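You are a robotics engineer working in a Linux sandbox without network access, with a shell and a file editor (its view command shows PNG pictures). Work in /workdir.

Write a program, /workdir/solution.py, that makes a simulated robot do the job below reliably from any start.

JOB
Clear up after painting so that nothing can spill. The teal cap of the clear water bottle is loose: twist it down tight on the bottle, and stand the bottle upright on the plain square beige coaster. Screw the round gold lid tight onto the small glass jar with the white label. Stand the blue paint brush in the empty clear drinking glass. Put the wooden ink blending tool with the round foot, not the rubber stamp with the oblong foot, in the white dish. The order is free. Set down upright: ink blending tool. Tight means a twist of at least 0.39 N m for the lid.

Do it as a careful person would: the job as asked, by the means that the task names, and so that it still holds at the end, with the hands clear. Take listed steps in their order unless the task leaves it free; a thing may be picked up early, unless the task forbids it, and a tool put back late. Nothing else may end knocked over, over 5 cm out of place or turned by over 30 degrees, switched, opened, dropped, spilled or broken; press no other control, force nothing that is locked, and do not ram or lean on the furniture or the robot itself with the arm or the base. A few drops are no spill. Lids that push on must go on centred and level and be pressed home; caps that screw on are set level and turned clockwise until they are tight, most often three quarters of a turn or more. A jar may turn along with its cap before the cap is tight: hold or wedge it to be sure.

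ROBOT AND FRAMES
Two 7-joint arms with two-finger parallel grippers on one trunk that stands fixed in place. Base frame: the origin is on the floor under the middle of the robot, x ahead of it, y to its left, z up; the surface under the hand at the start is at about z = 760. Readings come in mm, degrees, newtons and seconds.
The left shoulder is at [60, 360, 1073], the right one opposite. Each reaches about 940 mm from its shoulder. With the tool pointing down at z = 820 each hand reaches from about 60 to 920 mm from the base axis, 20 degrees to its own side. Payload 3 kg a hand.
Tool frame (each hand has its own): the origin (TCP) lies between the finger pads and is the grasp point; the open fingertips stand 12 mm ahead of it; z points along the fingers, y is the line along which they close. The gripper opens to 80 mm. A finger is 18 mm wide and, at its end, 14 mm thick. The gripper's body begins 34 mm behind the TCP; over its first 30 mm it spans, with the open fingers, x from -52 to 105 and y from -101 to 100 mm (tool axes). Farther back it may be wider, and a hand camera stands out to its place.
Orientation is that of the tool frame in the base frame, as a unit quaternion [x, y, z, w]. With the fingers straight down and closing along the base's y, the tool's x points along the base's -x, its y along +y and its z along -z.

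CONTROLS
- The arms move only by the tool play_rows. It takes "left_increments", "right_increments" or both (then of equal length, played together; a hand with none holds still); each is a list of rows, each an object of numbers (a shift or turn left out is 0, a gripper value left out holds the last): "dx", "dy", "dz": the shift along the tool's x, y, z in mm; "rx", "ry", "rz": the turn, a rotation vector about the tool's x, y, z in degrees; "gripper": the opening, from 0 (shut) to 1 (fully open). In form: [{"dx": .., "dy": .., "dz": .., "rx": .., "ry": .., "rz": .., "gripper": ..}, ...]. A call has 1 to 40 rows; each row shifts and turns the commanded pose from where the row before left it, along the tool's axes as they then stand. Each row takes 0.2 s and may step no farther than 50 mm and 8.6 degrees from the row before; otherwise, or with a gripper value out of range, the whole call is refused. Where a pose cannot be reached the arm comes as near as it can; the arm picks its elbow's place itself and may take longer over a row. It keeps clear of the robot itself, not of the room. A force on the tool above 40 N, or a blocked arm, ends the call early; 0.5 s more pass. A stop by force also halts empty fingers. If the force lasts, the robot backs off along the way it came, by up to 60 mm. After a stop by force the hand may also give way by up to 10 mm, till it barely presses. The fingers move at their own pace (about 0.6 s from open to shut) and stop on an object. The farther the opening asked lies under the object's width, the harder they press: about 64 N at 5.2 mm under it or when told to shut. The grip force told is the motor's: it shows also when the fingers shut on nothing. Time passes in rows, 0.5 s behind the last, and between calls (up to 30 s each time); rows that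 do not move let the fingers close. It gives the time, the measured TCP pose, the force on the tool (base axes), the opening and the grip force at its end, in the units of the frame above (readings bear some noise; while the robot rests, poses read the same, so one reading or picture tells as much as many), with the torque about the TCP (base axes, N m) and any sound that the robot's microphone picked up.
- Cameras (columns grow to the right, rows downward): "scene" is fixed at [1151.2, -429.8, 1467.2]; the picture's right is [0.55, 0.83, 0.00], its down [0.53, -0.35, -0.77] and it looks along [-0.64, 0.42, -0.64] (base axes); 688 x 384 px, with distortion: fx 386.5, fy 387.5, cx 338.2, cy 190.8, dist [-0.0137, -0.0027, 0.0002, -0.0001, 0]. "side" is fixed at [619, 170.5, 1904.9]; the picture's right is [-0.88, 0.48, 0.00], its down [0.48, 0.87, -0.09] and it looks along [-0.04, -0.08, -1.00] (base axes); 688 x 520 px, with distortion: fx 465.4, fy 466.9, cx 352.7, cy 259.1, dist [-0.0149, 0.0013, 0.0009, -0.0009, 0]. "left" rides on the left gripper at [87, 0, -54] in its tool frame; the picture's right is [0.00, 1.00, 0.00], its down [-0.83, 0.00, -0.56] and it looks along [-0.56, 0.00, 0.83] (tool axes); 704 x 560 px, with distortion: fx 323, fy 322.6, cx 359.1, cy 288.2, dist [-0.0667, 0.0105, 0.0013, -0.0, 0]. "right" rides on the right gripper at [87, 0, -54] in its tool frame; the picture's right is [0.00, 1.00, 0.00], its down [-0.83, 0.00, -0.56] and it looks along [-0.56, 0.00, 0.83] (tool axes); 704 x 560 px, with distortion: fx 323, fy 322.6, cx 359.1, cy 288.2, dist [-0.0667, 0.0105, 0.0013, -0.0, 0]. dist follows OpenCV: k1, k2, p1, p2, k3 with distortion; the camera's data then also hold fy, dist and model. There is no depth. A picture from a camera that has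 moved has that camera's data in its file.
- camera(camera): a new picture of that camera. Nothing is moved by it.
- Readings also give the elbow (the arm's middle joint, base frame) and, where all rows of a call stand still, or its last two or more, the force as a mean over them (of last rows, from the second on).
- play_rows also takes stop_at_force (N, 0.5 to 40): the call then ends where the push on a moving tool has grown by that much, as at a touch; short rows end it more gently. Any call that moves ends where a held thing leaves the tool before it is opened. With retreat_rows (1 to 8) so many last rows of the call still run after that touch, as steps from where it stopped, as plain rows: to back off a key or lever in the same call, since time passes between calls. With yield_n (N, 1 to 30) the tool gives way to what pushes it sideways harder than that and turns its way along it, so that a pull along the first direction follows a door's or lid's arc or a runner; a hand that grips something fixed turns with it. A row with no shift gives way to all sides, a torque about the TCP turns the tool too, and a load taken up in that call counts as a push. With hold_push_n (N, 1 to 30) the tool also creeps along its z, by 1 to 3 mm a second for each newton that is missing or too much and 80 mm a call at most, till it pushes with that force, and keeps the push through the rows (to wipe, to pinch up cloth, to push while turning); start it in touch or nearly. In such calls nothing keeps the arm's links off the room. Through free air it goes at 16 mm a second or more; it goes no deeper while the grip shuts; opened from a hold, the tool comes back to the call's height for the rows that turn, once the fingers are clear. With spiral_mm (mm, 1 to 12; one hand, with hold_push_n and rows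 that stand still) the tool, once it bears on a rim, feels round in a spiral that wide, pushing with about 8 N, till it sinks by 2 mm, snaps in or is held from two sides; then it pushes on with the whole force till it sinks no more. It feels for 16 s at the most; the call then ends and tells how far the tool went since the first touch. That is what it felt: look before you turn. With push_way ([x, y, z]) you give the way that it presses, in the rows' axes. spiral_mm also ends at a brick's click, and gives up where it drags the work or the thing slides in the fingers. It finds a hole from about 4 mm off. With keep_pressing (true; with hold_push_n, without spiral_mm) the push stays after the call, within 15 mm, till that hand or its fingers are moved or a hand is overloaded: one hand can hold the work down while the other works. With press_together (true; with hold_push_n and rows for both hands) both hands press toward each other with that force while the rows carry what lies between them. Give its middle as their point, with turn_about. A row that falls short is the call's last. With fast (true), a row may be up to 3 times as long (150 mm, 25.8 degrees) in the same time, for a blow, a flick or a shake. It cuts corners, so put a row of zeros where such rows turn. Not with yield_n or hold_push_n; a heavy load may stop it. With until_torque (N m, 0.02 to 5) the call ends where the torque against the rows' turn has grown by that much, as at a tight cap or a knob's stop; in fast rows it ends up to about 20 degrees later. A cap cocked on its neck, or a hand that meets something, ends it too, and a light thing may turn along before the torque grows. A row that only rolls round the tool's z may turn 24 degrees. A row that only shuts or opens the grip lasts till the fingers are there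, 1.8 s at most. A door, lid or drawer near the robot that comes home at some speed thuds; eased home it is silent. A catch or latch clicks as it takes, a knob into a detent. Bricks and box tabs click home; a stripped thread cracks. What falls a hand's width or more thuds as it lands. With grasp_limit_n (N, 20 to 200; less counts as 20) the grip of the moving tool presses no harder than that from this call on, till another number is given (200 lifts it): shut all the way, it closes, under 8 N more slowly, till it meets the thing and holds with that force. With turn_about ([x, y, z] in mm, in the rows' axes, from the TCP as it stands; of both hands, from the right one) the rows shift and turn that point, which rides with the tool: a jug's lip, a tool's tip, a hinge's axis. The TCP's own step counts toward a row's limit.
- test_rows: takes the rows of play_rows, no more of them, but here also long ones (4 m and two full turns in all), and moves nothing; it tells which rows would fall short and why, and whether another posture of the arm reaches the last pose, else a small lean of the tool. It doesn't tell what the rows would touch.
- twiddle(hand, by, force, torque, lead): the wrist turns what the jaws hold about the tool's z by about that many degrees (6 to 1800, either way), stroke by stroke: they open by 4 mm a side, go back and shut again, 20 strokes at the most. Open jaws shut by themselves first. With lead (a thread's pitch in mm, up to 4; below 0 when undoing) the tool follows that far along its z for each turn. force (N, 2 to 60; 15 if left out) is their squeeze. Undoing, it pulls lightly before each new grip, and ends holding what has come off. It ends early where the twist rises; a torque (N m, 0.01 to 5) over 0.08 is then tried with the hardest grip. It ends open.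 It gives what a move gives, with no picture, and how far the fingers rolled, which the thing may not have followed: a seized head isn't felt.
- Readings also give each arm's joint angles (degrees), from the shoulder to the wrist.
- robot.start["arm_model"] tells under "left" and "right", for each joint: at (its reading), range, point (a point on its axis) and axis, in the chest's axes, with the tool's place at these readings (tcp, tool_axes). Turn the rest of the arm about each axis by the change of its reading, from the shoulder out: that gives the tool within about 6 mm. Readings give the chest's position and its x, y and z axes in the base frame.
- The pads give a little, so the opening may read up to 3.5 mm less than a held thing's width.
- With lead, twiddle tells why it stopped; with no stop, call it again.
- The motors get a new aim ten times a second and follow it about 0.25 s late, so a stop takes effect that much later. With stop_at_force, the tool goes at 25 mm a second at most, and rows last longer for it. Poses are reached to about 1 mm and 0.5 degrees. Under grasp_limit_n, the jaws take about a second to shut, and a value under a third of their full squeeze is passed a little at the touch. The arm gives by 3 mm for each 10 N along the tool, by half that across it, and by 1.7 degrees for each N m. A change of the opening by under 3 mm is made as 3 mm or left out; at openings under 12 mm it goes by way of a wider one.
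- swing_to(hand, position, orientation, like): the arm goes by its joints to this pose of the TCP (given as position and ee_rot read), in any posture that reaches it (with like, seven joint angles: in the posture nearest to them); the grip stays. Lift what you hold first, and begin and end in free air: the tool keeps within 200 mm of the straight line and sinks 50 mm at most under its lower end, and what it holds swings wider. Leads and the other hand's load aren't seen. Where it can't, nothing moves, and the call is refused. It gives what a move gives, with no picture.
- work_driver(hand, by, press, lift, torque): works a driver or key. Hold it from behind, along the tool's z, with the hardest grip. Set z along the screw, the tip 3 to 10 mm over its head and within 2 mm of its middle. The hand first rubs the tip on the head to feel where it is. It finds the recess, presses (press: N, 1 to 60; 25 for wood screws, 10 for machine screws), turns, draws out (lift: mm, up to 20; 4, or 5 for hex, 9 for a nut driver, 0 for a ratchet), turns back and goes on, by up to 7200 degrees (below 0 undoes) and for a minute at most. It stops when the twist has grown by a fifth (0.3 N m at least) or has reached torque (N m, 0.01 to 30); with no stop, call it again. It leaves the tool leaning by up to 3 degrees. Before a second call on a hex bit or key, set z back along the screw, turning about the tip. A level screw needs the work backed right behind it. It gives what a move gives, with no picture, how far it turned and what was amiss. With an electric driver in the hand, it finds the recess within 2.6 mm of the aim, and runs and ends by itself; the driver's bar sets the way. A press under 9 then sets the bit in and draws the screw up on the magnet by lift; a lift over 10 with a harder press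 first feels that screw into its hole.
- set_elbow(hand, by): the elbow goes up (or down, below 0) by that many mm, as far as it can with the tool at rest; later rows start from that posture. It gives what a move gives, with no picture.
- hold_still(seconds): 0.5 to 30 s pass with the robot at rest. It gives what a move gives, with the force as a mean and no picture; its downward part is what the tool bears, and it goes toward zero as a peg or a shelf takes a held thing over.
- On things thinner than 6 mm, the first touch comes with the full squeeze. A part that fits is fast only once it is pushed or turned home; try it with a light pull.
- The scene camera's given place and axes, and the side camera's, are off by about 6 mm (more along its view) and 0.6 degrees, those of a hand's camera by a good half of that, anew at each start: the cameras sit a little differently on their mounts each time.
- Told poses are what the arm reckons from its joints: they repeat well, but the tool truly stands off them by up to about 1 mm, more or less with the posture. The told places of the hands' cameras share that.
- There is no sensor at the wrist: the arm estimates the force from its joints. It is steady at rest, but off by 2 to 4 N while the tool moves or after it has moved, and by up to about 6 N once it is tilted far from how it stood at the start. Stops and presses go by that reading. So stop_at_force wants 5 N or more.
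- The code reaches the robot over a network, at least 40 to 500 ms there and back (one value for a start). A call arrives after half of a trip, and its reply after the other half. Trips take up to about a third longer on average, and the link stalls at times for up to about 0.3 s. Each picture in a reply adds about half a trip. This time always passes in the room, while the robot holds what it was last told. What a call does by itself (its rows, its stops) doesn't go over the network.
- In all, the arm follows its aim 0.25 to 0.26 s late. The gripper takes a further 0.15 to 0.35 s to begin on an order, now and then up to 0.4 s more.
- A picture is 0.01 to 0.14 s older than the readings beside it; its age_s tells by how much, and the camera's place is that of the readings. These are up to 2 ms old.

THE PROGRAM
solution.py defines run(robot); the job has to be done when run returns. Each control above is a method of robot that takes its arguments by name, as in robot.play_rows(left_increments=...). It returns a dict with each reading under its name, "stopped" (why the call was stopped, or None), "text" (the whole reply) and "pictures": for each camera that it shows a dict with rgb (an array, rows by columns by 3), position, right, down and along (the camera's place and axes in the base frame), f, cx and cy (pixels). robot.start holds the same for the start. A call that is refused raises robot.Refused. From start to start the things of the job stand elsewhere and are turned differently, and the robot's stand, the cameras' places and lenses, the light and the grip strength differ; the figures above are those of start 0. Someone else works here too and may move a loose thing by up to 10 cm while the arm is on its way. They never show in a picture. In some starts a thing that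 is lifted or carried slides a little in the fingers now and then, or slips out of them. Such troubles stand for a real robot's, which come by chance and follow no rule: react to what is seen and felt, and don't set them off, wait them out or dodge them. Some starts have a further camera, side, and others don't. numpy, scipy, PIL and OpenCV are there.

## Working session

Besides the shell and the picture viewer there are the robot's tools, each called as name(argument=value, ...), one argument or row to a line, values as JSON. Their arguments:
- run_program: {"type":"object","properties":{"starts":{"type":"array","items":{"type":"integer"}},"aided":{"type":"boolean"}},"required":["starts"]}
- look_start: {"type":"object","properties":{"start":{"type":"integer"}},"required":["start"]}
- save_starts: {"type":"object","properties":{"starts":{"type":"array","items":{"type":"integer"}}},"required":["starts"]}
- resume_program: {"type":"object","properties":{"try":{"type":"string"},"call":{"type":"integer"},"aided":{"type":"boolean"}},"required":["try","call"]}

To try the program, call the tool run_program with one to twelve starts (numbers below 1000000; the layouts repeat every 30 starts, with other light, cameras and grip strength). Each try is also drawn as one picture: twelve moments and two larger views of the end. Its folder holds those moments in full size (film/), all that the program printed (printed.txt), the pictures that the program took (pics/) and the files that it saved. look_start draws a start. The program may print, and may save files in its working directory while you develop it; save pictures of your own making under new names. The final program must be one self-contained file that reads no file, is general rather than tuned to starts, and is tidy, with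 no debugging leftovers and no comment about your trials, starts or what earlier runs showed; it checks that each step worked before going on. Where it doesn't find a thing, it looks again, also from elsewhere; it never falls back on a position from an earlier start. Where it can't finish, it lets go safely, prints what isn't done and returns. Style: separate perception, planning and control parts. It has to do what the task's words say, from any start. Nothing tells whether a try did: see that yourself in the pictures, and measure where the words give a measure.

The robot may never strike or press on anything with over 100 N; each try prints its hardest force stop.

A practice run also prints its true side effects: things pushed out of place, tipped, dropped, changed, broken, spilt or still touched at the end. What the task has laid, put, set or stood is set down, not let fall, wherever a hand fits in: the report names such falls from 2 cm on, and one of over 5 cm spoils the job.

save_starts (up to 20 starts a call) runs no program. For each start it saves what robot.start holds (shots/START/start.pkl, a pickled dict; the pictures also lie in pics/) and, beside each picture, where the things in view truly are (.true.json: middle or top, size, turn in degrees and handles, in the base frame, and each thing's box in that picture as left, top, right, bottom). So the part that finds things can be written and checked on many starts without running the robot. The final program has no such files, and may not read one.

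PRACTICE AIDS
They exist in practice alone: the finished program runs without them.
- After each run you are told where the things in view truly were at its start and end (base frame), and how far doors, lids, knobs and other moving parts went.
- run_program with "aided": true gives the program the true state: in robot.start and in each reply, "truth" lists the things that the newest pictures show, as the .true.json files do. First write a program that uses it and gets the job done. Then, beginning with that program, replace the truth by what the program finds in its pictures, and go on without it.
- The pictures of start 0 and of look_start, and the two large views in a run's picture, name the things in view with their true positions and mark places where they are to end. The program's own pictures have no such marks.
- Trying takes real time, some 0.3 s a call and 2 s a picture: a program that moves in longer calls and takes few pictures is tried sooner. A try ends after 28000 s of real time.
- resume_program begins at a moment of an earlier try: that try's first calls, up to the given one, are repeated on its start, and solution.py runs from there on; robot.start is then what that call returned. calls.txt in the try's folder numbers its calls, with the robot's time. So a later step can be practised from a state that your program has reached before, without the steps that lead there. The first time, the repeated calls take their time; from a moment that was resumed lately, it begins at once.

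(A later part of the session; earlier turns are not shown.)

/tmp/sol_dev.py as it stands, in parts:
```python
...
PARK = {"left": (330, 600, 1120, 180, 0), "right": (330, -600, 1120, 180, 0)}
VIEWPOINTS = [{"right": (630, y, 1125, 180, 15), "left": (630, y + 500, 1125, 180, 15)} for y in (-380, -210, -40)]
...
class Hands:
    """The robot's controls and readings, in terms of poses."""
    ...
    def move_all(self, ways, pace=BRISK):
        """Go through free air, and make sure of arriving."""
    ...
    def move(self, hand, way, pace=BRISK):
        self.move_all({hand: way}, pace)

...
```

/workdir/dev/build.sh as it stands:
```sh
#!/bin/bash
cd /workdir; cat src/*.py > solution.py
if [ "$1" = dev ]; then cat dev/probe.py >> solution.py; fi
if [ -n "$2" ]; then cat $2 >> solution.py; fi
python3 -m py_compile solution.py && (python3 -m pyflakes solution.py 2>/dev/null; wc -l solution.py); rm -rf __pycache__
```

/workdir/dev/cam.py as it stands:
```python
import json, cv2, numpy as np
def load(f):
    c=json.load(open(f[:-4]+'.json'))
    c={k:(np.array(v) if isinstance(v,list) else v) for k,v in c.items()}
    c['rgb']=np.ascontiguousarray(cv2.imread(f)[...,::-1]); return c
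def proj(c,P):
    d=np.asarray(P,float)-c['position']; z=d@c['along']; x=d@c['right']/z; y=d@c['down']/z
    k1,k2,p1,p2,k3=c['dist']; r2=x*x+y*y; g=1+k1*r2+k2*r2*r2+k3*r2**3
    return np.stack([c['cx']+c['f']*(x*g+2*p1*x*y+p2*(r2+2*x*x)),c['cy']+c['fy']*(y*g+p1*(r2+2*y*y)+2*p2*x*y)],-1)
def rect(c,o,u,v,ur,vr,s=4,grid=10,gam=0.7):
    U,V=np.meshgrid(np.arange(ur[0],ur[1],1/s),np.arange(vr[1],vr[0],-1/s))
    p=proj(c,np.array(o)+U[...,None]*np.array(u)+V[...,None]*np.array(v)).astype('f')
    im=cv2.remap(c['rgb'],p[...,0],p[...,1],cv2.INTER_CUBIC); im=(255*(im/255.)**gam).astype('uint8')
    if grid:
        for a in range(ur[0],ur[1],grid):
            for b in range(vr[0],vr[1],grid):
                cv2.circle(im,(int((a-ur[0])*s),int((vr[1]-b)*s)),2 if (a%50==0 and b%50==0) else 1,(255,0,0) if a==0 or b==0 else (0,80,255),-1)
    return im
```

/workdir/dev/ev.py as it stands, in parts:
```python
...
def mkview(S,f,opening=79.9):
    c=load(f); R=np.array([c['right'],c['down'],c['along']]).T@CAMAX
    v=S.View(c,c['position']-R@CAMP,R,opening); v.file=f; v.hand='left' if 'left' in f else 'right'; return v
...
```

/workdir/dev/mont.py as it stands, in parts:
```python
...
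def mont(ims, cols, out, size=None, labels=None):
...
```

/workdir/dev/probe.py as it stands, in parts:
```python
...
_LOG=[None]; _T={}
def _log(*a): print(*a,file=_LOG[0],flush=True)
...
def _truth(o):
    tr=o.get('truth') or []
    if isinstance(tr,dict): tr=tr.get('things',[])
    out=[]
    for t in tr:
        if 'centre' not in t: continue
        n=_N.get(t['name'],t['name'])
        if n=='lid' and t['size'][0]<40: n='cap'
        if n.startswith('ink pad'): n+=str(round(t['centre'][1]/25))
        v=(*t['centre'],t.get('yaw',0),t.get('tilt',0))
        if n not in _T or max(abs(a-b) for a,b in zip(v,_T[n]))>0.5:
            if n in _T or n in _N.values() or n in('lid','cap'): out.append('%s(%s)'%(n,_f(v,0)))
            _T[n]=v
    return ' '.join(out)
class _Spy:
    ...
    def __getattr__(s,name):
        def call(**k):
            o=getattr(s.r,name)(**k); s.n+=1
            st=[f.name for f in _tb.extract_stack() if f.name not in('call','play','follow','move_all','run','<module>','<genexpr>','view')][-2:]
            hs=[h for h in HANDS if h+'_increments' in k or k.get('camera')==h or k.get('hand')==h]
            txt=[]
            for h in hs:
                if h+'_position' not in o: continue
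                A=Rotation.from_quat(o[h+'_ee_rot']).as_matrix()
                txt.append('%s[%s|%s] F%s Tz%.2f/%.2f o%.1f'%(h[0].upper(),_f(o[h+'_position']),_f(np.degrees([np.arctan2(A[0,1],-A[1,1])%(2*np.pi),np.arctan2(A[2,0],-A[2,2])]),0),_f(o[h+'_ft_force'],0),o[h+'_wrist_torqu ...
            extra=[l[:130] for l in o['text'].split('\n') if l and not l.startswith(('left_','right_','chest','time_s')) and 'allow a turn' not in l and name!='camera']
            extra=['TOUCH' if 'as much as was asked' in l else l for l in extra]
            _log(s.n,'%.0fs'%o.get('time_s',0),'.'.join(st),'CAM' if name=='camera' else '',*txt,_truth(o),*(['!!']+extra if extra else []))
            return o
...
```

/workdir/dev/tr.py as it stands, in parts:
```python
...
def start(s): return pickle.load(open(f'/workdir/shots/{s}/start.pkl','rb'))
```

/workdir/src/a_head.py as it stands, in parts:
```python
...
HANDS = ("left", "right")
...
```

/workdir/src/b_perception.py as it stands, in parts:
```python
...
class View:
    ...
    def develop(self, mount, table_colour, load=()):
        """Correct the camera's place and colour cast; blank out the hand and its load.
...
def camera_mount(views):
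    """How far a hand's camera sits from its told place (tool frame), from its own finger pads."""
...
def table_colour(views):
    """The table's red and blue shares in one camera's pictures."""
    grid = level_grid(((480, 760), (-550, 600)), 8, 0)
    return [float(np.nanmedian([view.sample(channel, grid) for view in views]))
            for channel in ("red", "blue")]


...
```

run_program(
  starts=[1],
  aided=true,
)

```text
start 1: the program ran to its end; ended at 1073 s after 502 calls; force stops 0; side effects: none; picture: runs/007_start1/film.png
truly, at the start (base frame, mm): water bottle middle [481.0, 31.0, 844.0], turned -88.0 degrees; chipboard blank middle [522.0, 123.0, 762.0], turned -84.0 degrees; clip jar middle [483.0, -287.0, 804.0], turned 141.0 degrees; paint brush middle [650.0, -334.0, 764.0], turned -87.0 degrees; water jar top [639.0, 127.0, 769.0], turned 122.0 degrees; ink blending tool middle [599.0, -123.0, 795.0], turned 47.0 degrees; sponge dish middle [514.0, 264.0, 776.0], turned -94.0 degrees; lid middle [481.0, 31.0, 926.0], turned -88.0 degrees; lid middle [570.0, -220.0, 767.0], turned -90.0 degrees; brush water glass middle [639.0, 127.0, 810.0], turned 122.0 degrees; ink pad lid middle [790.0, 110.0, 776.0], turned -90.0 degrees; ink pad lid middle [790.0, 220.0, 776.0], turned -90.0 degrees; ink pad middle [790.0, 110.0, 768.0], turned -90.0 degrees; ink pad middle [790.0, 220.0, 768.0], turned -90.0 degrees; rubber stamp middle [790.0, 10.0, 792.0], turned -90.0 degrees
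truly, at the end (base frame, mm): water bottle middle [524.0, 115.0, 848.0], turned -96.0 degrees; chipboard blank middle [522.0, 123.0, 762.0], turned -84.0 degrees; clip jar middle [476.0, -282.0, 804.0], turned 135.0 degrees; paint brush middle [661.0, -334.0, 764.0], turned -87.0 degrees; water jar top [639.0, 127.0, 769.0], turned 122.0 degrees; ink blending tool middle [512.0, 264.0, 799.0], turned 47.0 degrees; sponge dish middle [514.0, 264.0, 776.0], turned -94.0 degrees; lid middle [524.0, 115.0, 927.0], turned -6.0 degrees; brush water glass middle [639.0, 127.0, 810.0], turned 122.0 degrees; sponge middle [745.0, 395.0, 776.0]; label print button middle [862.0, 490.0, 822.0], slid to -0.0 (shut 0.0, open 2.0); rubber stamp middle [790.0, 10.0, 792.0], turned -90.0 degrees; lid middle [476.0, -282.0, 844.0], turned -130.0 degrees; ink pad lid middle [790.0, 110.0, 776.0], turned -90.0 degrees; ink pad middle [790.0, 110.0, 768.0], turned -90.0 degrees; label printer middle [868.0, 490.0, 790.0], turned -90.0 degrees
truly, parts that move: label print button slides from 0 (shut) to 2 (open) mm: -0 at the start, -0 to -0 on the way, -0 at the end; top desk drawer slides from 0 (shut) to 400 (open) mm: 0 at the start, 0 to 0 on the way, 0 at the end
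Looking again, because the closed jar is no longer seen where it was.
Looking again, because the closed jar is no longer seen where it was.
Looking again, because the closed jar is no longer seen where it was.
Looking again, because a pose was not reached.
Looking again, because a pose was not reached.
Looking again, because a pose was not reached.
Looking again, because the closed jar is no longer seen where it was.
Looking again, because the closed jar is no longer seen where it was.
Looking again, because the closed jar is no longer seen where it was.
Looking again, because a pose was not reached.
Looking again, because the brush is no longer seen where it was.
Looking again, because a pose was not reached.
Not done: the gold lid is not tight on the jar.
Not done: the brush does not stand in the glass.
```

```bash
cd /workdir; sed -n 1,135p runs/007_start1/log.txt | grep -v "_views_from" | cut -c1-250
```

```text
START bottle(481 31 844 -88 0) coaster(522 123 762 -84 0) jar(483 -287 804 141 0) brush(650 -334 764 -87 0) tool(599 -123 795 47 0) dish(514 264 776 -94 0) cap(481 31 926 -88 0) lid(570 -220 767 -90 0) glass(639 127 810 122 0) stamp(790 10 792 -90 0)
  SURVEY 6 bottle(480 31 s0.75 e0.9) glass(639 126 s0.73 e1.2) dish(514 262 s0.82 e1.5) coaster(522 122 s0.81 e1.2) brush(649 -336 92 s0.77 e2.5) jar(481 -287 s0.82 e1.9) lid(570 -220 s0.88 e0.6) stamp(788 9 s0.46 e2.4) tool(598 -124 s0.82 e0.8) 7s
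10 21s hover.move  R[329.3 -599.4 1115.8|180 -0] F-2 0 0 Tz0.00/0.07 o80.0 
11 22s hover.set_opening  L[629.7 460.5 1125.5|180 15] F-0 -0 -2 Tz0.08/0.00 o55.9 
12 26s travel.move  L[601.2 -122.7 1007.7|180 -0] F0 0 -3 Tz-0.38/-0.08 o55.9 chipboard divider(865 -244 761 -90 0) chipboard divider(865 -354 761 -92 0)
13 29s travel.move  L[598.3 -123.6 879.9|180 0] F0 -0 -2 Tz-0.02/-0.07 o55.9 chipboard divider(865 -134 761 -88 0) chipboard divider(865 -244 761 -90 0) chipboard divider(865 -354 761 -92 0)
14 0s confirm.look_at CAM chipboard divider(865 -134 761 -88 0) chipboard divider(865 -244 761 -90 0) chipboard divider(865 -354 761 -92 0)
  FIND tool 599.1 -123.2 0.0 s0.89 err 0.1 -0.2
15 31s hover.set_opening  L[598.6 -123.6 880.2|180 0] F1 -0 -2 Tz-0.09/-0.06 o46.0 chipboard divider(865 -134 761 -88 0) chipboard divider(865 -244 761 -90 0) chipboard divider(865 -354 761 -92 0)
16 32s grasp.move  L[599.0 -123.7 849.9|180 0] F-0 -0 -1 Tz-0.10/-0.06 o46.0 chipboard divider(865 -134 761 -88 0) chipboard divider(865 -244 761 -90 0) chipboard divider(865 -354 761 -92 0)
17 35s grasp.approach  L[599.2 -123.7 818.4|180 -0] F2 1 -2 Tz-0.01/-0.06 o46.0 chipboard divider(865 -134 761 -88 0) chipboard divider(865 -244 761 -90 0) chipboard divider(865 -354 761 -92 0)
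18 36s approach.move  L[599.4 -122.5 818.1|180 0] F-2 -1 -2 Tz-0.24/-0.07 o46.0 chipboard divider(865 -134 761 -88 0) chipboard divider(865 -244 761 -90 0) chipboard divider(865 -354 761 -92 0)
19 39s grasp.squeeze  L[599.2 -122.7 818.0|180 0] F-1 0 -2 Tz-0.10/-0.08 o20.2 chipboard divider(865 -134 761 -88 0) chipboard divider(865 -244 761 -90 0) chipboard divider(865 -354 761 -92 0)
20 41s carry.move  L[599.3 -122.7 835.9|180 0] F1 -0 -2 Tz-0.25/-0.08 o20.2 tool(599 -123 813 47 0) chipboard divider(865 -134 761 -88 0) chipboard divider(865 -244 761 -90 0) chipboard divider(865 -354 761 -92 0)
21 47s carry.move  L[513.0 262.6 869.2|180 0] F-0 0 -4 Tz-0.08/-0.03 o20.2 tool(513 262 846 47 1)
22 49s carry_to.move  L[513.5 262.2 889.6|180 -0] F-1 0 -2 Tz-0.18/-0.01 o20.2 tool(514 262 867 47 0)
23 0s carry_to.look_at CAM 
  FIND dish 512.9 263.5 86.6 s0.85 err -1.1 -0.5
24 51s carry_to.move  L[512.9 262.9 889.5|180 -0] F-0 0 -2 Tz-0.14/0.00 o20.2 tool(513 263 866 47 1)
25 54s stand_on.set_down  L[513.5 263.9 833.4|180 -0] F0 -1 -2 Tz-0.04/0.02 o20.2 tool(513 264 811 47 0)
26 58s set_down.feel_down  L[513.1 264.7 822.0|180 0] F-0 -0 -0 Tz-0.11/0.00 o20.2 tool(513 264 799 47 1) !! TOUCH
27 59s set_down.set_opening  L[513.1 264.7 822.0|180 0] F0 -0 -1 Tz-0.10/0.02 o46.2 tool(512 264 799 47 0)
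28 61s set_down.move  L[512.3 264.3 856.7|180 0] F0 1 -3 Tz-0.17/-0.04 o46.2 
29 62s rise.move  L[512.1 264.2 1009.8|180 0] F-1 0 -3 Tz-0.20/-0.06 o46.2 
30 64s survey.set_opening  L[512.3 264.2 1010.2|180 0] F-0 0 -2 Tz-0.20/-0.05 o80.0 
  SURVEY 6 bottle(480 31 s0.76 e1.1) glass(639 126 s0.77 e0.9) dish(514 263 s0.85 e1.4) coaster(522 122 s0.82 e1.1) brush(649 -336 92 s0.75 e2.2) jar(481 -287 s0.87 e1.9) lid(569 -220 s0.88 e0.8) stamp(787 9 s0.46 e2.9) tool(512 264 s0.83 e0.3) 6s
40 83s hover.move  R[328.7 -598.9 1118.3|180 0] F-1 2 0 Tz-0.10/-0.23 o80.0 
41 86s hover.set_opening  L[630.5 460.3 1125.6|180 15] F-2 0 -3 Tz-0.21/-0.11 o55.9 
42 89s travel.move  L[479.0 30.7 1010.6|220 -0] F1 0 -2 Tz-0.27/0.04 o55.9 
43 90s travel.move  L[480.0 30.8 989.9|220 -0] F0 0 -1 Tz-0.04/0.02 o55.9 
44 0s confirm.look_at CAM 
  FIND bottle 481.7 31.2 0.0 s0.96 err 0.7 0.2
45 92s grasp.move  L[481.4 31.4 959.6|220 0] F-1 2 -2 Tz0.06/0.06 o55.9 
46 95s grasp.approach  L[481.1 29.7 928.3|220 -0] F0 0 -2 Tz-0.10/0.08 o55.9 chipboard divider(865 -134 761 -88 0)
47 96s approach.move  L[482.0 31.9 928.7|220 0] F-0 -1 -2 Tz-0.11/0.04 o55.9 
48 99s grasp.squeeze  L[482.0 31.9 928.8|220 0] F-1 0 -2 Tz-0.08/0.04 o30.4 
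49 101s close_bottle.roll_down  L[482.5 31.6 928.8|220 0] F-3 2 11 Tz-0.19/0.03 o30.4 cap(481 31 927 -88 0)
50 108s close_bottle.roll_down  L[481.6 31.7 926.6|348 -0] F-3 1 12 Tz-0.02/0.07 o30.4 bottle(482 31 844 -88 0) cap(483 31 924 40 0)
51 109s close_bottle.roll_down  L[481.2 31.7 926.6|348 -0] F-2 -0 4 Tz-0.03/0.06 o30.4 cap(482 31 924 40 0)
52 110s roll_down.set_opening  L[481.0 31.6 926.3|348 -0] F0 -0 -1 Tz0.00/0.07 o56.4 bottle(481 31 844 -88 0) cap(481 31 924 40 0)
53 112s roll_down.move  L[482.2 32.3 959.7|348 0] F-1 -1 -2 Tz-0.20/0.00 o56.4 
54 114s rise.move  L[481.7 31.9 1010.0|348 0] F0 0 -2 Tz-0.19/0.01 o56.4 
55 120s tighten.move  L[330.5 600.2 1123.4|180 0] F-1 -1 -4 Tz-0.18/-0.05 o56.4 
56 122s tighten.set_opening  L[330.5 600.0 1123.4|180 0] F-2 -1 -3 Tz-0.28/-0.06 o80.0 
57 123s tighten.set_opening  R[329.1 -598.7 1118.0|180 0] F0 0 0 Tz-0.07/-0.27 o55.9 
58 127s travel.move  R[496.5 -52.2 1077.8|280 -30] F-1 1 -0 Tz0.01/-0.17 o55.9 
59 128s travel.move  R[496.6 -52.1 1075.4|280 -30] F-2 0 -1 Tz-0.01/-0.20 o55.9 
60 0s confirm.look_at CAM 
  FIND bottle 481.5 31.1 0.0 s0.90 err 0.5 0.1
61 133s travel.move  L[473.6 75.3 1050.3|280 83] F2 -3 -6 Tz-0.18/-0.02 o80.0 
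62 136s travel.move  L[473.5 74.5 864.7|280 83] F2 -4 -4 Tz-0.07/-0.03 o80.0 
63 0s confirm.look_at CAM 
  FIND bottle 481.9 29.8 0.0 s0.92 err 0.9 -1.2
64 140s tighten.approach  L[481.0 33.7 861.0|280 83] F2 -4 -4 Tz-0.17/-0.09 o80.0 
65 141s approach.move  L[481.2 34.1 860.0|280 83] F2 -4 -3 Tz-0.20/-0.11 o80.0 
66 144s tighten.squeeze  L[481.1 34.1 860.1|280 83] F2 -4 -3 Tz-0.20/-0.11 o55.0 cap(482 31 924 40 0)
67 146s tighten.move  R[487.0 1.1 981.3|280 -30] F-1 -0 -2 Tz-0.07/-0.20 o55.9 
68 0s confirm.look_at CAM 
  FIND bottle 482.5 31.4 0.0 s0.92 err 0.5 0.4
69 150s tighten.approach  R[482.4 31.1 928.0|280 -30] F-2 2 -2 Tz-0.12/-0.21 o55.9 cap(481 31 924 40 0)
70 151s approach.move  R[482.4 31.0 928.0|280 -30] F-2 2 -2 Tz-0.09/-0.22 o55.9 cap(482 31 924 40 0)
71 153s twist_stroke.move  R[482.6 31.3 928.0|310 -30] F-2 -2 -1 Tz-0.02/-0.18 o55.9 bottle(482 31 844 -88 0)
72 155s twist_stroke.move  R[482.5 31.3 928.1|310 -30] F-2 -2 -1 Tz-0.02/-0.22 o55.9 bottle(481 31 844 -88 0) cap(481 31 924 40 0)
73 157s twist_stroke.squeeze  R[482.1 31.1 928.1|310 -30] F-3 -2 -0 Tz0.02/0.03 o30.6 bottle(482 31 844 -88 0) cap(482 31 924 40 0)
74 160s tighten.twist_stroke  R[482.1 31.6 928.0|282 -30] F-2 -2 -0 Tz-0.26/-0.24 o30.6 bottle(482 31 844 -89 1) cap(482 32 924 12 1) !! stopped in row 12 (right hand): the torque grew by the amount asked; the commanded pose is now the measured one
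75 162s tighten.twist_stroke  R[481.8 31.9 928.1|280 -30] F-2 -0 -0 Tz0.44/-0.79 o30.6 bottle(482 31 844 -90 1) cap(482 32 924 10 1)
76 163s tighten.twist_stroke  R[481.7 31.9 928.1|276 -30] F-2 -1 0 Tz0.51/-0.75 o30.6 cap(482 32 924 7 1)
77 164s tighten.twist_stroke  R[481.4 31.6 928.0|273 -30] F-3 -1 -1 Tz0.63/-0.77 o30.6 bottle(482 31 844 -91 1) cap(482 32 924 3 1)
78 166s tighten.twist_stroke  R[481.8 32.0 928.1|269 -29] F-2 1 -1 Tz0.61/-0.74 o30.6 cap(482 32 924 0 1)
79 167s tighten.twist_stroke  R[481.9 30.9 927.9|265 -30] F-1 -1 -0 Tz0.34/-0.62 o30.6 bottle(482 30 844 -94 1) cap(482 31 924 -4 1)
80 169s tighten.twist_stroke  R[482.0 31.1 928.0|262 -29] F-2 -2 1 Tz0.64/-0.97 o30.6 bottle(482 30 844 -97 1) cap(482 31 924 -7 1)
81 170s tighten.twist_stroke  R[481.9 31.1 928.1|259 -29] F-2 -1 0 Tz0.97/-1.54 o30.6 bottle(481 30 844 -98 1) cap(482 31 924 -9 1)
82 172s tighten.set_opening  R[482.6 32.1 928.0|257 -29] F-1 2 -0 Tz-0.02/-0.10 o55.6 bottle(482 30 844 -96 1) cap(483 31 924 -6 1)
83 174s tighten.move  R[481.8 31.2 927.9|280 -30] F-1 1 -0 Tz-0.12/-0.23 o55.6 cap(482 31 924 -6 1)
84 177s tighten.move  R[498.8 -62.7 1092.5|280 -30] F-2 1 -1 Tz-0.18/-0.23 o55.6 
85 178s tighten.set_opening  L[481.7 34.4 860.3|279 82] F3 -4 -5 Tz-0.22/-0.16 o79.8 bottle(482 28 844 -96 0) cap(482 28 923 -6 0)
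86 180s tighten.move  L[473.9 75.1 865.3|280 83] F3 -6 -3 Tz-0.19/-0.13 o79.8 
87 182s tighten.move  L[474.9 75.8 1049.3|280 83] F3 -5 -5 Tz-0.21/-0.09 o79.8 
88 187s close_bottle.tighten  L[327.7 600.8 1118.8|180 -0] F0 -1 -2 Tz-0.11/-0.01 o79.8 R[327.5 -599.1 1120.6|180 -0] F0 1 1 Tz-0.01/-0.11 o55.6 
89 188s survey.set_opening  R[327.9 -599.2 1120.5|180 -0] F1 1 1 Tz0.03/0.01 o79.6 
  SURVEY 6 bottle(481 28 s0.85 e1.3) glass(639 126 s0.75 e1.2) dish(514 263 s0.72 e1.1) coaster(522 122 s0.84 e1.2) brush(649 -336 453 s0.75 e2.6) jar(481 -288 s0.77 e2.4) lid(569 -220 s0.88 e0.9) stamp(788 9 s0.44 e2.3) tool(512 263 s0.84 e1.1) 5s
99 210s hover.move  R[330.3 -599.3 1120.6|180 0] F-1 0 -1 Tz-0.13/-0.10 o79.6 
100 214s hover.set_opening  L[630.4 459.2 1125.7|180 15] F-1 -1 -2 Tz-0.11/-0.11 o55.8 
101 217s travel.move  L[480.7 28.4 1010.1|180 0] F0 2 -1 Tz-0.14/0.05 o55.8 
102 218s travel.move  L[480.3 28.5 991.0|180 -0] F-1 -1 0 Tz0.03/0.01 o55.8 
103 0s confirm.look_at CAM 
  FIND bottle 480.5 27.9 0.0 s0.96 err -1.5 -0.1
104 220s grasp.move  L[480.3 27.3 959.2|180 0] F-0 0 -1 Tz-0.17/0.04 o55.8 
105 223s grasp.approach  L[481.0 28.5 927.7|180 -0] F1 0 -3 Tz-0.14/0.01 o55.8 
106 224s approach.move  L[480.4 27.7 927.7|180 -0] F0 -0 -2 Tz0.00/0.02 o55.8 
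107 226s grasp.squeeze  L[480.3 27.7 928.5|180 -0] F-1 -0 -2 Tz-0.20/0.01 o30.4 cap(482 27 924 -6 0)
108 229s carry.move  L[480.5 27.9 950.2|180 -0] F-0 0 -5 Tz-0.13/0.04 o30.4 bottle(482 28 866 -96 0) cap(482 28 945 -6 0)
109 231s carry.move  L[521.7 121.4 949.4|180 0] F-1 -1 -4 Tz0.01/-0.05 o30.4 bottle(523 121 865 -96 0) cap(523 121 945 -6 0)
110 232s carry_to.move  L[520.8 121.9 949.7|180 0] F-0 0 -5 Tz-0.10/-0.05 o30.4 bottle(522 122 865 -97 0) cap(523 122 945 -7 0)
111 0s carry_to.look_at CAM 
  FIND coaster 522.0 122.5 6.9 s0.81 err 0.0 -0.5
112 234s carry_to.move  L[522.0 122.7 950.0|180 0] F0 1 -4 Tz-0.04/-0.06 o30.4 bottle(523 123 866 -97 0)
113 236s stand_on.set_down  L[522.6 122.6 939.5|180 -0] F-0 -1 -4 Tz0.05/-0.10 o30.4 bottle(524 123 855 -96 0) cap(524 122 935 -6 0)
114 238s set_down.feel_down  L[522.5 122.4 932.3|180 -0] F-2 1 -5 Tz-0.01/-0.19 o30.4 bottle(524 123 848 -96 0) cap(524 122 927 -6 0) !! TOUCH
115 240s set_down.set_opening  L[522.5 122.3 932.3|180 -0] F-1 -1 -3 Tz-0.26/-0.21 o56.4 bottle(524 115 848 -96 0) cap(524 115 927 -6 0)
116 241s set_down.move  L[522.2 122.8 967.2|180 -0] F-1 -2 -3 Tz-0.39/-0.18 o56.4 
117 243s rise.move  L[522.1 121.6 1010.4|180 -0] F-1 -1 -3 Tz0.01/-0.18 o56.4 
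118 244s survey.set_opening  L[522.1 121.8 1010.2|180 -0] F-1 -0 -2 Tz0.00/-0.16 o80.0 
```

View /workdir/runs/007_start1/film.png

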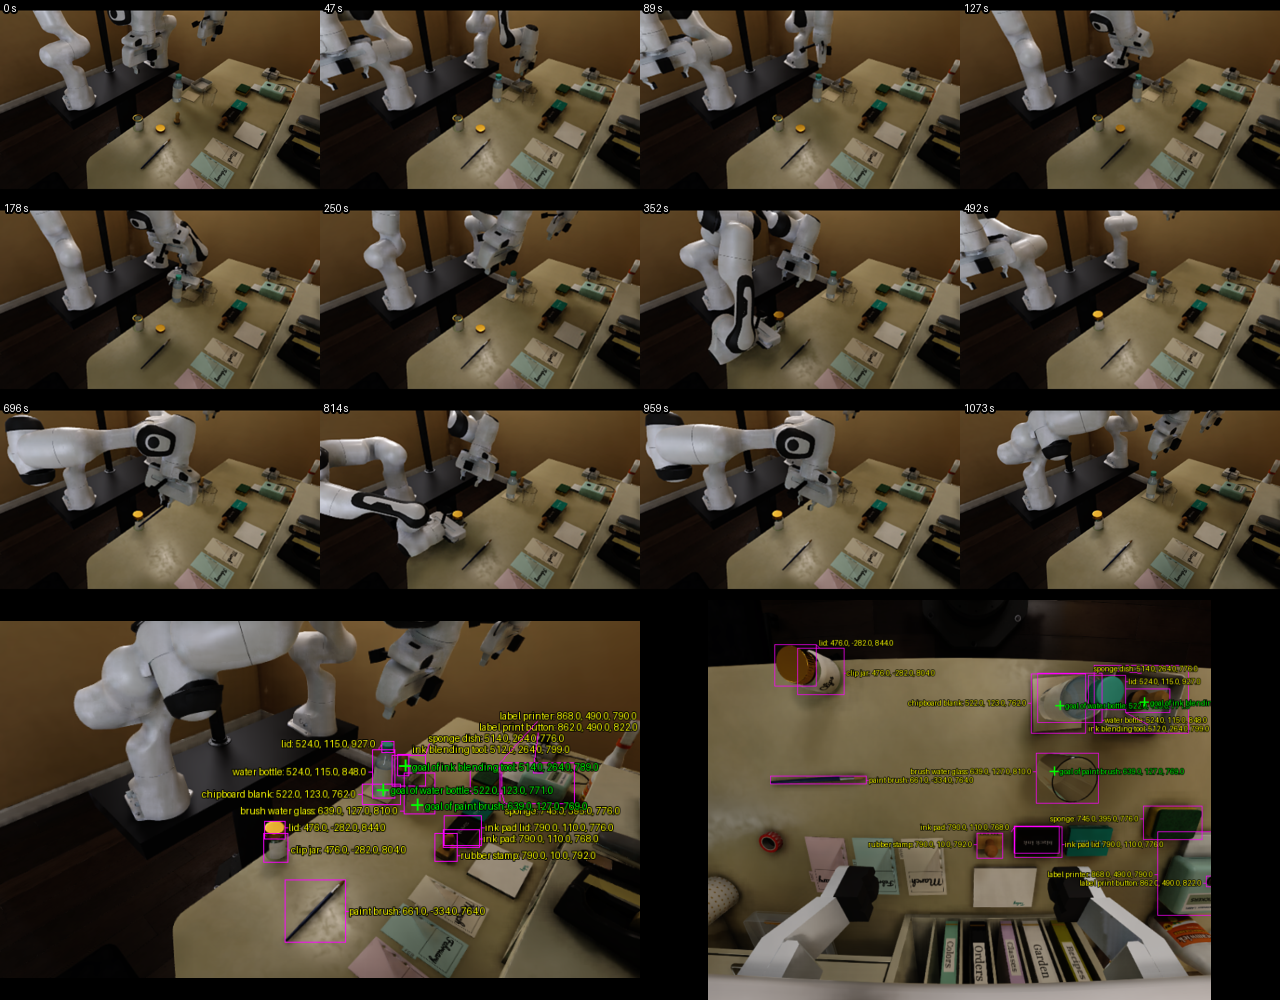

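```bash
cd /workdir && sed -i "s/        if n.startswith('ink pad'): n+=str(round(t\['centre'\]\[1\]\/25))/        if n.startswith(('ink pad','chipboard div')): n+=str(round(t['centre'][1]\/25))/" dev/probe.py; cat > dev/lg.sh <<'EOF'
#!/bin/bash
# lg.sh run from to : log lines of calls from..to
awk -v a=$2 -v b=$3 '/^[0-9]/{n=$1} n>=a&&n<=b' /workdir/runs/$1/log.txt | grep -v "_views_from" | sed 's/chipboard divider([^)]*)//g' | cut -c1-${4:-230}
EOF
chmod +x dev/lg.sh; dev/lg.sh 007_start1 128 168; grep -n TROUBLE runs/007_start1/log.txt | head -5; awk '/^[0-9]/{n=$1} /TROUBLE/{print n}' runs/007_start1/log.txt | tr '\n' ' '
```

```text
128 262s hover.move  L[328.3 597.9 1119.3|180 0] F-1 0 -2 Tz-0.02/-0.03 o80.0 
129 263s hover.set_opening  R[630.0 -40.2 1124.5|180 15] F-1 -1 0 Tz-0.01/0.01 o65.5 
130 265s travel.move  R[569.8 -221.7 1010.0|170 -0] F-2 1 0 Tz-0.04/0.00 o65.5   
131 268s travel.move  R[569.5 -222.0 837.1|170 0] F1 0 -0 Tz-0.06/0.02 o65.5   
132 0s confirm.look_at CAM   
  FIND lid 569.4 -220.4 0.0 s0.95 err -0.6 -0.4
133 270s grasp.move  R[568.7 -220.5 807.6|170 0] F0 -0 -0 Tz-0.09/0.02 o65.5   
134 273s grasp.approach  R[569.9 -219.8 775.1|170 0] F-0 0 2 Tz-0.09/0.01 o65.5   
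135 274s approach.move  R[569.6 -221.3 776.4|170 0] F0 2 1 Tz-0.09/0.02 o65.5   
136 276s grasp.squeeze  R[569.3 -221.0 776.0|170 -0] F-0 2 -0 Tz-0.16/0.01 o45.8 lid(570 -221 768 -90 0)   
137 280s carry.move  R[569.3 -220.9 821.1|170 -0] F0 2 -1 Tz0.00/0.04 o45.8 lid(569 -221 813 -90 1)   
138 287s carry.move  R[480.5 -288.4 881.2|0 0] F-1 1 0 Tz-0.06/-0.03 o45.8 lid(480 -288 873 100 1)   
139 289s carry_to.move  R[480.5 -287.4 910.0|0 -0] F-1 1 -0 Tz0.03/0.13 o45.8 lid(480 -288 902 100 0)   
140 0s carry_to.look_at CAM   
  FIND jar 481.6 -285.5 0.0 s0.73 err -1.4 1.5
141 291s carry_to.move  R[481.5 -285.2 909.9|360 0] F-0 0 -0 Tz-0.13/0.03 o45.8 lid(481 -285 902 100 1)   
142 292s put_lid_on.move  R[482.2 -285.1 880.4|0 0] F-0 1 0 Tz-0.13/0.11 o45.8 lid(482 -285 872 100 1)   
143 294s put_lid_on.move  R[481.4 -285.8 872.0|0 -0] F-2 -0 0 Tz0.03/-0.05 o45.8 lid(481 -286 864 100 0)   
144 296s put_lid_on.feel_down  R[481.8 -285.6 863.7|0 -0] F-1 0 -0 Tz-0.02/-0.06 o45.8 lid(482 -286 855 100 0)    !! TOUCH
145 298s put_lid_on.feel_down  R[482.5 -286.3 863.4|0 -0] F-2 -0 2 Tz0.01/-0.05 o45.8    !! TOUCH
146 317s close_jar.put_lid_on  R[485.3 -281.5 854.8|360 -0] F-1 2 2 Tz-0.15/-0.24 o45.8 jar(485 -282 804 140 0) lid(485 -282 847 100 0)    !! the right tool went since the first touch: [2.9, 4.7, -8.2] stopped in row 5 (right hand
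147 319s put_lid_on.roll_down  R[485.9 -281.4 855.0|360 -0] F-4 1 12 Tz-0.08/-0.23 o45.8 jar(485 -282 804 141 0) lid(486 -282 847 100 0)   
148 326s put_lid_on.roll_down  R[486.4 -280.5 852.5|128 -0] F0 3 12 Tz-0.07/-0.15 o45.8 jar(486 -281 804 134 0) lid(486 -281 844 -131 0)   
149 327s put_lid_on.roll_down  R[486.0 -281.2 852.4|127 -0] F2 2 3 Tz0.07/-0.23 o45.8 lid(486 -282 845 -132 0)   
150 328s roll_down.set_opening  R[485.4 -281.4 851.3|128 0] F1 1 -0 Tz0.00/-0.23 o65.8 lid(486 -281 844 -132 0)   
151 330s roll_down.move  R[485.1 -281.6 886.2|128 0] F-0 -0 -0 Tz-0.09/-0.09 o65.8   
152 331s rise.move  R[484.3 -281.3 1010.5|128 0] F-0 1 0 Tz-0.10/-0.13 o65.8 
153 334s tighten.move  R[330.2 -600.3 1119.5|180 -0] F0 2 -0 Tz-0.03/-0.15 o65.8 
154 336s tighten.set_opening  R[330.3 -600.5 1119.3|180 0] F-0 1 -0 Tz-0.11/-0.05 o79.8 
155 337s tighten.set_opening  L[328.6 597.8 1119.2|180 0] F-0 -0 -2 Tz-0.04/-0.11 o66.0 
156 342s travel.move  L[485.2 -196.3 1024.8|90 -30] F0 -1 -1 Tz-0.01/0.05 o66.0 
157 344s travel.move  L[486.1 -196.6 997.9|90 -30] F2 -1 -1 Tz0.09/0.07 o66.0 
158 0s confirm.look_at CAM 
  FIND closed jar 484.8 -280.1 0.0 s0.58 err -1.2 0.9
159 348s travel.move  R[484.7 -325.4 1051.2|90 83] F-3 2 -2 Tz-0.29/-0.10 o79.8 
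160 352s travel.move  R[485.2 -324.4 819.7|90 83] F-1 4 -2 Tz-0.16/-0.04 o79.8   
161 0s confirm.look_at CAM   
  FIND closed jar 484.9 -279.3 0.0 s0.55 err -1.1 1.7
162 355s tighten.approach  R[484.8 -283.5 815.3|90 83] F-2 2 -2 Tz-0.20/0.04 o79.8   
163 357s approach.move  R[484.6 -283.5 813.6|90 83] F-1 2 -3 Tz-0.17/0.04 o79.8   
164 359s tighten.squeeze  R[484.7 -283.5 813.7|90 83] F-0 3 -3 Tz-0.16/0.04 o53.9 jar(485 -281 804 134 0) lid(485 -281 845 -131 0)   
165 361s tighten.move  L[485.4 -248.7 903.7|90 -30] F1 -1 -2 Tz-0.02/-0.14 o66.0 lid(485 -282 845 -131 0)   
166 0s confirm.look_at CAM   
  FIND closed jar None 
  TROUBLE the closed jar is no longer seen where it was
167 364s tighten.move  L[483.9 -185.1 1014.1|90 -30] F2 -2 -4 Tz-0.30/-0.13 o66.0 lid(485 -281 845 -131 0)   
168 366s tighten.set_opening  R[484.6 -283.4 813.7|90 83] F-0 3 -3 Tz-0.14/-0.29 o79.8 lid(485 -281 844 -131 0)   
185:  TROUBLE the closed jar is no longer seen where it was
218:  TROUBLE the closed jar is no longer seen where it was
251:  TROUBLE the closed jar is no longer seen where it was
285:  TROUBLE a pose was not reached
321:  TROUBLE a pose was not reached
166 194 222 253 286 319 349 377 405 436 458 485 
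```

```bash
cd /workdir && dev/lg.sh 007_start1 238 262; python3 - <<'EOF'
import sys; sys.path.insert(0,'/workdir/dev')
from ev import *
fs=['132_right','140_right','158_left','166_left']
mont([load(f'/workdir/runs/007_start1/pics/{f}.png')['rgb'] for f in fs],2,'/tmp/a.png',(600,477),fs)
EOF
ls -la --time-style=full-iso runs/007_start1/pics/*.png | awk '{print $7,$9}' | sed -n '1p;10p;20p;40p;80p;$p'
```

```text
238 513s hover.move  L[329.2 599.4 1119.4|180 -0] F1 -1 -2 Tz-0.05/0.04 o80.0 
239 515s hover.set_opening  R[629.5 -41.8 1125.5|180 15] F-1 0 -1 Tz0.05/0.01 o55.9 
240 520s travel.move  R[647.4 -295.6 1016.7|272 15] F-1 0 -0 Tz-0.07/-0.14 o55.9   
241 522s travel.move  R[647.6 -295.6 836.4|272 15] F-1 0 1 Tz-0.04/-0.14 o55.9   
242 0s confirm.look_at CAM   
  FIND brush 652.0 -333.2 92.8 s0.68 err 2.0 0.8
243 525s hover.set_opening  R[647.3 -295.3 836.5|273 15] F-0 2 2 Tz-0.03/-0.15 o27.8   
244 527s take_brush.move  R[650.0 -293.4 799.9|273 15] F-1 -0 1 Tz0.00/-0.11 o27.8   
245 529s take_brush.approach  R[650.5 -293.0 778.5|273 15] F-2 0 1 Tz-0.10/-0.10 o27.8   
246 530s approach.move  R[649.6 -293.7 779.3|273 15] F-1 1 2 Tz-0.06/-0.06 o27.8   
247 533s take_brush.feel_down  R[649.9 -293.6 774.2|273 15] F-0 0 1 Tz-0.09/0.02 o27.8    !! TOUCH
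248 534s take_brush.move  R[650.3 -293.6 775.1|273 15] F-0 1 1 Tz-0.11/0.02 o27.8   
249 536s take_brush.squeeze  R[650.3 -293.7 775.1|272 15] F-0 1 1 Tz-0.09/0.02 o7.3 brush(652 -334 765 -88 0)   
250 538s put_brush_away.move  R[649.8 -293.4 789.3|273 15] F0 1 0 Tz-0.11/0.03 o7.3 brush(651 -334 779 -88 0)   
251 542s rise.move  R[651.9 -293.8 1011.1|272 15] F0 0 1 Tz-0.10/0.00 o7.3 brush(653 -334 1000 -88 1)   
252 546s travel.move  R[642.5 -12.2 1015.5|291 15] F-0 1 0 Tz-0.09/-0.03 o7.3 brush(657 -50 1005 -69 0) !! right hand out of reach, approached as far as the arm can: row 15 (row 15: joint 1 at its end (1 is at the shoulder); short
253 547s travel.move  R[642.1 -11.8 1015.3|291 15] F-1 -0 2 Tz-0.12/-0.15 o7.3 brush(656 -50 1005 -69 0) !! right hand out of reach, approached as far as the arm can: row 1 (row 1: joint 1 at its end (1 is at the shoulder); short 
  TROUBLE a pose was not reached
254 550s travel.move  R[650.8 -293.7 1018.1|273 15] F-0 0 0 Tz-0.03/-0.02 o7.3 brush(653 -334 1008 -87 1)   
255 554s travel.move  R[650.3 -293.4 805.0|272 15] F1 0 1 Tz-0.09/-0.06 o7.3 brush(652 -334 794 -87 0)   
256 556s let_go.set_down  R[650.7 -293.8 783.5|273 15] F1 0 1 Tz-0.04/-0.09 o7.3 brush(652 -334 773 -87 1)   
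257 558s set_down.feel_down  R[650.7 -293.0 775.1|273 15] F-1 1 1 Tz0.00/-0.04 o7.3 brush(652 -334 765 -87 1)    !! TOUCH
258 560s set_down.set_opening  R[650.8 -293.1 775.1|273 15] F-1 1 1 Tz0.00/-0.04 o28.3 brush(652 -334 764 -87 0)   
259 562s set_down.move  R[650.4 -292.9 809.8|273 15] F0 0 0 Tz-0.07/-0.04 o28.3   
260 564s rise.move  R[650.2 -294.3 1009.9|273 15] F-1 0 -1 Tz-0.07/-0.04 o28.3   
261 566s survey.set_opening  R[650.3 -293.8 1010.0|273 15] F-1 0 -1 Tz-0.05/-0.05 o79.6   
00:00:00.000000000 runs/007_start1/pics/000_left.png
00:00:00.000000000 runs/007_start1/pics/010_right.png
00:00:00.000000000 runs/007_start1/pics/078_right.png
00:00:00.000000000 runs/007_start1/pics/197_left.png
00:00:00.000000000 runs/007_start1/pics/355_right.png
00:00:00.000000000 runs/007_start1/pics/558_right.pngTraceback (most recent call last):
  File "<stdin>", line 4, in <module>
  File "/workdir/dev/cam.py", line 3, in load
    c=json.load(open(f[:-4]+'.json'))
                ~~~~^^^^^^^^^^^^^^^^
FileNotFoundError: [Errno 2] No such file or directory: '/workdir/runs/007_start1/pics/132_right.json'
```

View /tmp/a.png

```text
The path /tmp/a.png does not exist. Please provide a valid path.
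```

```bash
cd /workdir && ls runs/007_start1/pics/*.png | wc -l; grep -c CAM runs/007_start1/log.txt; ls runs/007_start1/pics/*.png | head -24 | xargs -n1 basename | tr '\n' ' '; head -18 runs/007_start1/calls.txt | tr '\n' ';'; tail -2 runs/007_start1/calls.txt; ls runs/007_start1 runs/007_start1/film
```

```text
134
130
000_left.png 000_right.png 000_scene.png 000_side.png 002_left.png 003_right.png 005_left.png 007_right.png 009_left.png 010_right.png 017_left.png 029_left.png 041_left.png 042_right.png 044_left.png 045_right.png 048_left.png 049_right.png 056_left.png 078_right.png 082_right.png 088_right.png 116_left.png 117_right.png 1 2.3 s play_rows;2 2.5 s camera;3 2.9 s camera;4 5.0 s play_rows;5 5.2 s camera;6 5.6 s camera;7 7.7 s play_rows;8 7.9 s camera;9 8.3 s camera;10 20.9 s play_rows;11 22.5 s play_rows;12 26.4 s play_rows;13 28.8 s play_rows;14 29.0 s camera;15 30.8 s play_rows;16 32.3 s play_rows;17 34.9 s play_rows;18 36.2 s play_rows;501 1072.4 s camera
502 1072.8 s camera
runs/007_start1:
calls.txt
film
film.png
log.txt
pics
printed.txt
solution.py

runs/007_start1/film:
00_0s.png
01_47s.png
02_89s.png
03_127s.png
04_178s.png
05_250s.png
06_352s.png
07_492s.png
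08_696s.png
09_814s.png
10_959s.png
11_1073s.png
```

```bash
cd /workdir && cat > dev/rl.py <<'EOF'
import sys,re,os; sys.path.insert(0,'/workdir/dev')
from ev import *
def pics(run):
    """call number -> dict(file, opening, truth, where, finds)"""
    d='/workdir/runs/'+run; fs=[f for f in sorted(glob.glob(d+'/pics/*.png'),key=lambda f:int(os.path.basename(f).split('_')[0])) if '/000_' not in f]
    out={}; T={}; op={'L':79.9,'R':79.9}; last=None
    for l in open(d+'/log.txt'):
        if l.startswith('  FIND') and last: out[last]['finds'].append(l.strip()[5:])
        if l.startswith('  '): continue
        for n,v in re.findall(r'(\w+)\(([-\d ]+)\)',l): T[n]=tuple(map(float,v.split()))
        for h,o in re.findall(r'([LR])\[[^\]]*\] F[^o]*o([\d.]+)',l): op[h]=float(o)
        if ' CAM' in l:
            f=fs[len(out)]; last=int(l.split()[0])
            out[last]=dict(file=f,opening=op['L' if 'left' in f else 'R'],truth=dict(T),where=l.split()[2],finds=[])
    return out
def views(S,run):
    P=pics(run); first=[mkview(S,P[n]['file']) for n in list(P)[:6]]
    cal={h:(S.camera_mount([v for v in first if v.hand==h]),S.table_colour([v for v in first if v.hand==h])) for h in S.HANDS}
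    def get(n,load=()):
        v=mkview(S,P[n]['file'],P[n]['opening']); return v.develop(*cal[v.hand],load)
    return P,get,cal
def show(run,ns,cols=2,size=(600,477),out='/tmp/a.png'):
    P=pics(run); mont([load(P[n]['file'])['rgb'] for n in ns],cols,out,size,ns)
if __name__=='__main__': show(sys.argv[1],[int(a) for a in sys.argv[2:]],*( (3,(440,350)) if len(sys.argv)>6 else ()))
EOF
python3 dev/rl.py 007_start1 132 140 158 166
```

```text
(no output)
```

View /tmp/a.png

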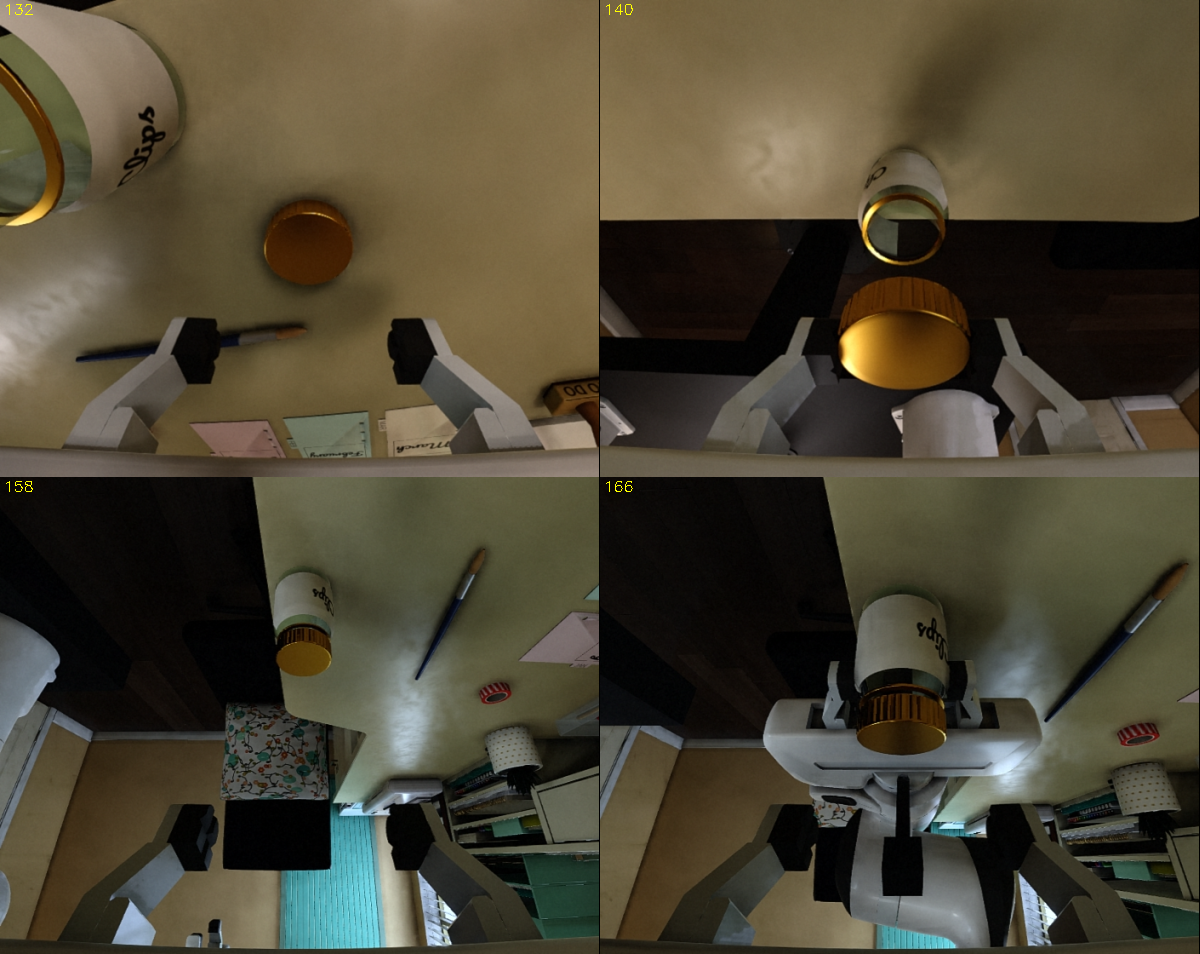

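```bash
cd /workdir && sed -i "s/o\[OTHER\[h\]+'_wrist_torque'\]\[2\],o\[h+'_opening'\]))/o[OTHER[h]+'_wrist_torque'][2],o[h+'_opening'])+(' J'+_f(o[h+'_joint angles'],0) if len(k.get(h+'_increments',[0]*99))>9 else ''))/" dev/probe.py && cat > /tmp/x.py <<'EOF'

def run(robot):
    _LOG[0]=open('log.txt','w'); r=_Spy(robot); H=Hands(r)
    _log('rest',robot.start['right_joint angles'],robot.start['arm_model']['right']['range'])
    for k in range(3):
        t0=_time.time()
        for v in VIEWPOINTS: H.move_all(v); _log('   j',H.readings['right_joint angles'],H.readings['right_elbow'])
        H.move('right',PARK['right']); H.move('left',PARK['left'])
        if k<2:
            H.move('right',(485,-325,1051,90,83)); H.move('right',(485,-345,900,90,83));H.move('right',(485,-325,1051,90,83)); H.move('right',PARK['right'])
        _log('real',_time.time()-t0)
    for h in HANDS:
        o=r.swing_to(hand=h,position=list(PARK[h][:3]),orientation=[0,1,0,0],like=robot.start[h+'_joint angles'])
EOF
dev/build.sh dev /tmp/x.py
```

```text
1525 solution.py
```

run_program(
  starts=[1],
  aided=true,
)

```text
start 1: the program ran to its end; ended at 71 s after 25 calls; force stops 0; side effects: none; picture: runs/008_start1/film.png
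truly, at the start (base frame, mm): water bottle middle [481.0, 31.0, 844.0], turned -88.0 degrees; chipboard blank middle [522.0, 123.0, 762.0], turned -84.0 degrees; clip jar middle [483.0, -287.0, 804.0], turned 141.0 degrees; paint brush middle [650.0, -334.0, 764.0], turned -87.0 degrees; water jar top [639.0, 127.0, 769.0], turned 122.0 degrees; ink blending tool middle [599.0, -123.0, 795.0], turned 47.0 degrees; sponge dish middle [514.0, 264.0, 776.0], turned -94.0 degrees; lid middle [481.0, 31.0, 926.0], turned -88.0 degrees; lid middle [570.0, -220.0, 767.0], turned -90.0 degrees; brush water glass middle [639.0, 127.0, 810.0], turned 122.0 degrees; ink pad lid middle [790.0, 110.0, 776.0], turned -90.0 degrees; ink pad lid middle [790.0, 220.0, 776.0], turned -90.0 degrees; ink pad middle [790.0, 110.0, 768.0], turned -90.0 degrees; ink pad middle [790.0, 220.0, 768.0], turned -90.0 degrees; rubber stamp middle [790.0, 10.0, 792.0], turned -90.0 degrees
truly, at the end (base frame, mm): water bottle middle [481.0, 31.0, 844.0], turned -88.0 degrees; chipboard blank middle [522.0, 123.0, 762.0], turned -84.0 degrees; clip jar middle [483.0, -287.0, 804.0], turned 141.0 degrees; paint brush middle [650.0, -334.0, 764.0], turned -87.0 degrees; water jar top [639.0, 127.0, 769.0], turned 122.0 degrees; ink blending tool middle [599.0, -123.0, 795.0], turned 47.0 degrees; sponge dish middle [514.0, 264.0, 776.0], turned -94.0 degrees
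truly, parts that move: label print button slides from 0 (shut) to 2 (open) mm: -0 at the start, -0 to -0 on the way, -0 at the end
```

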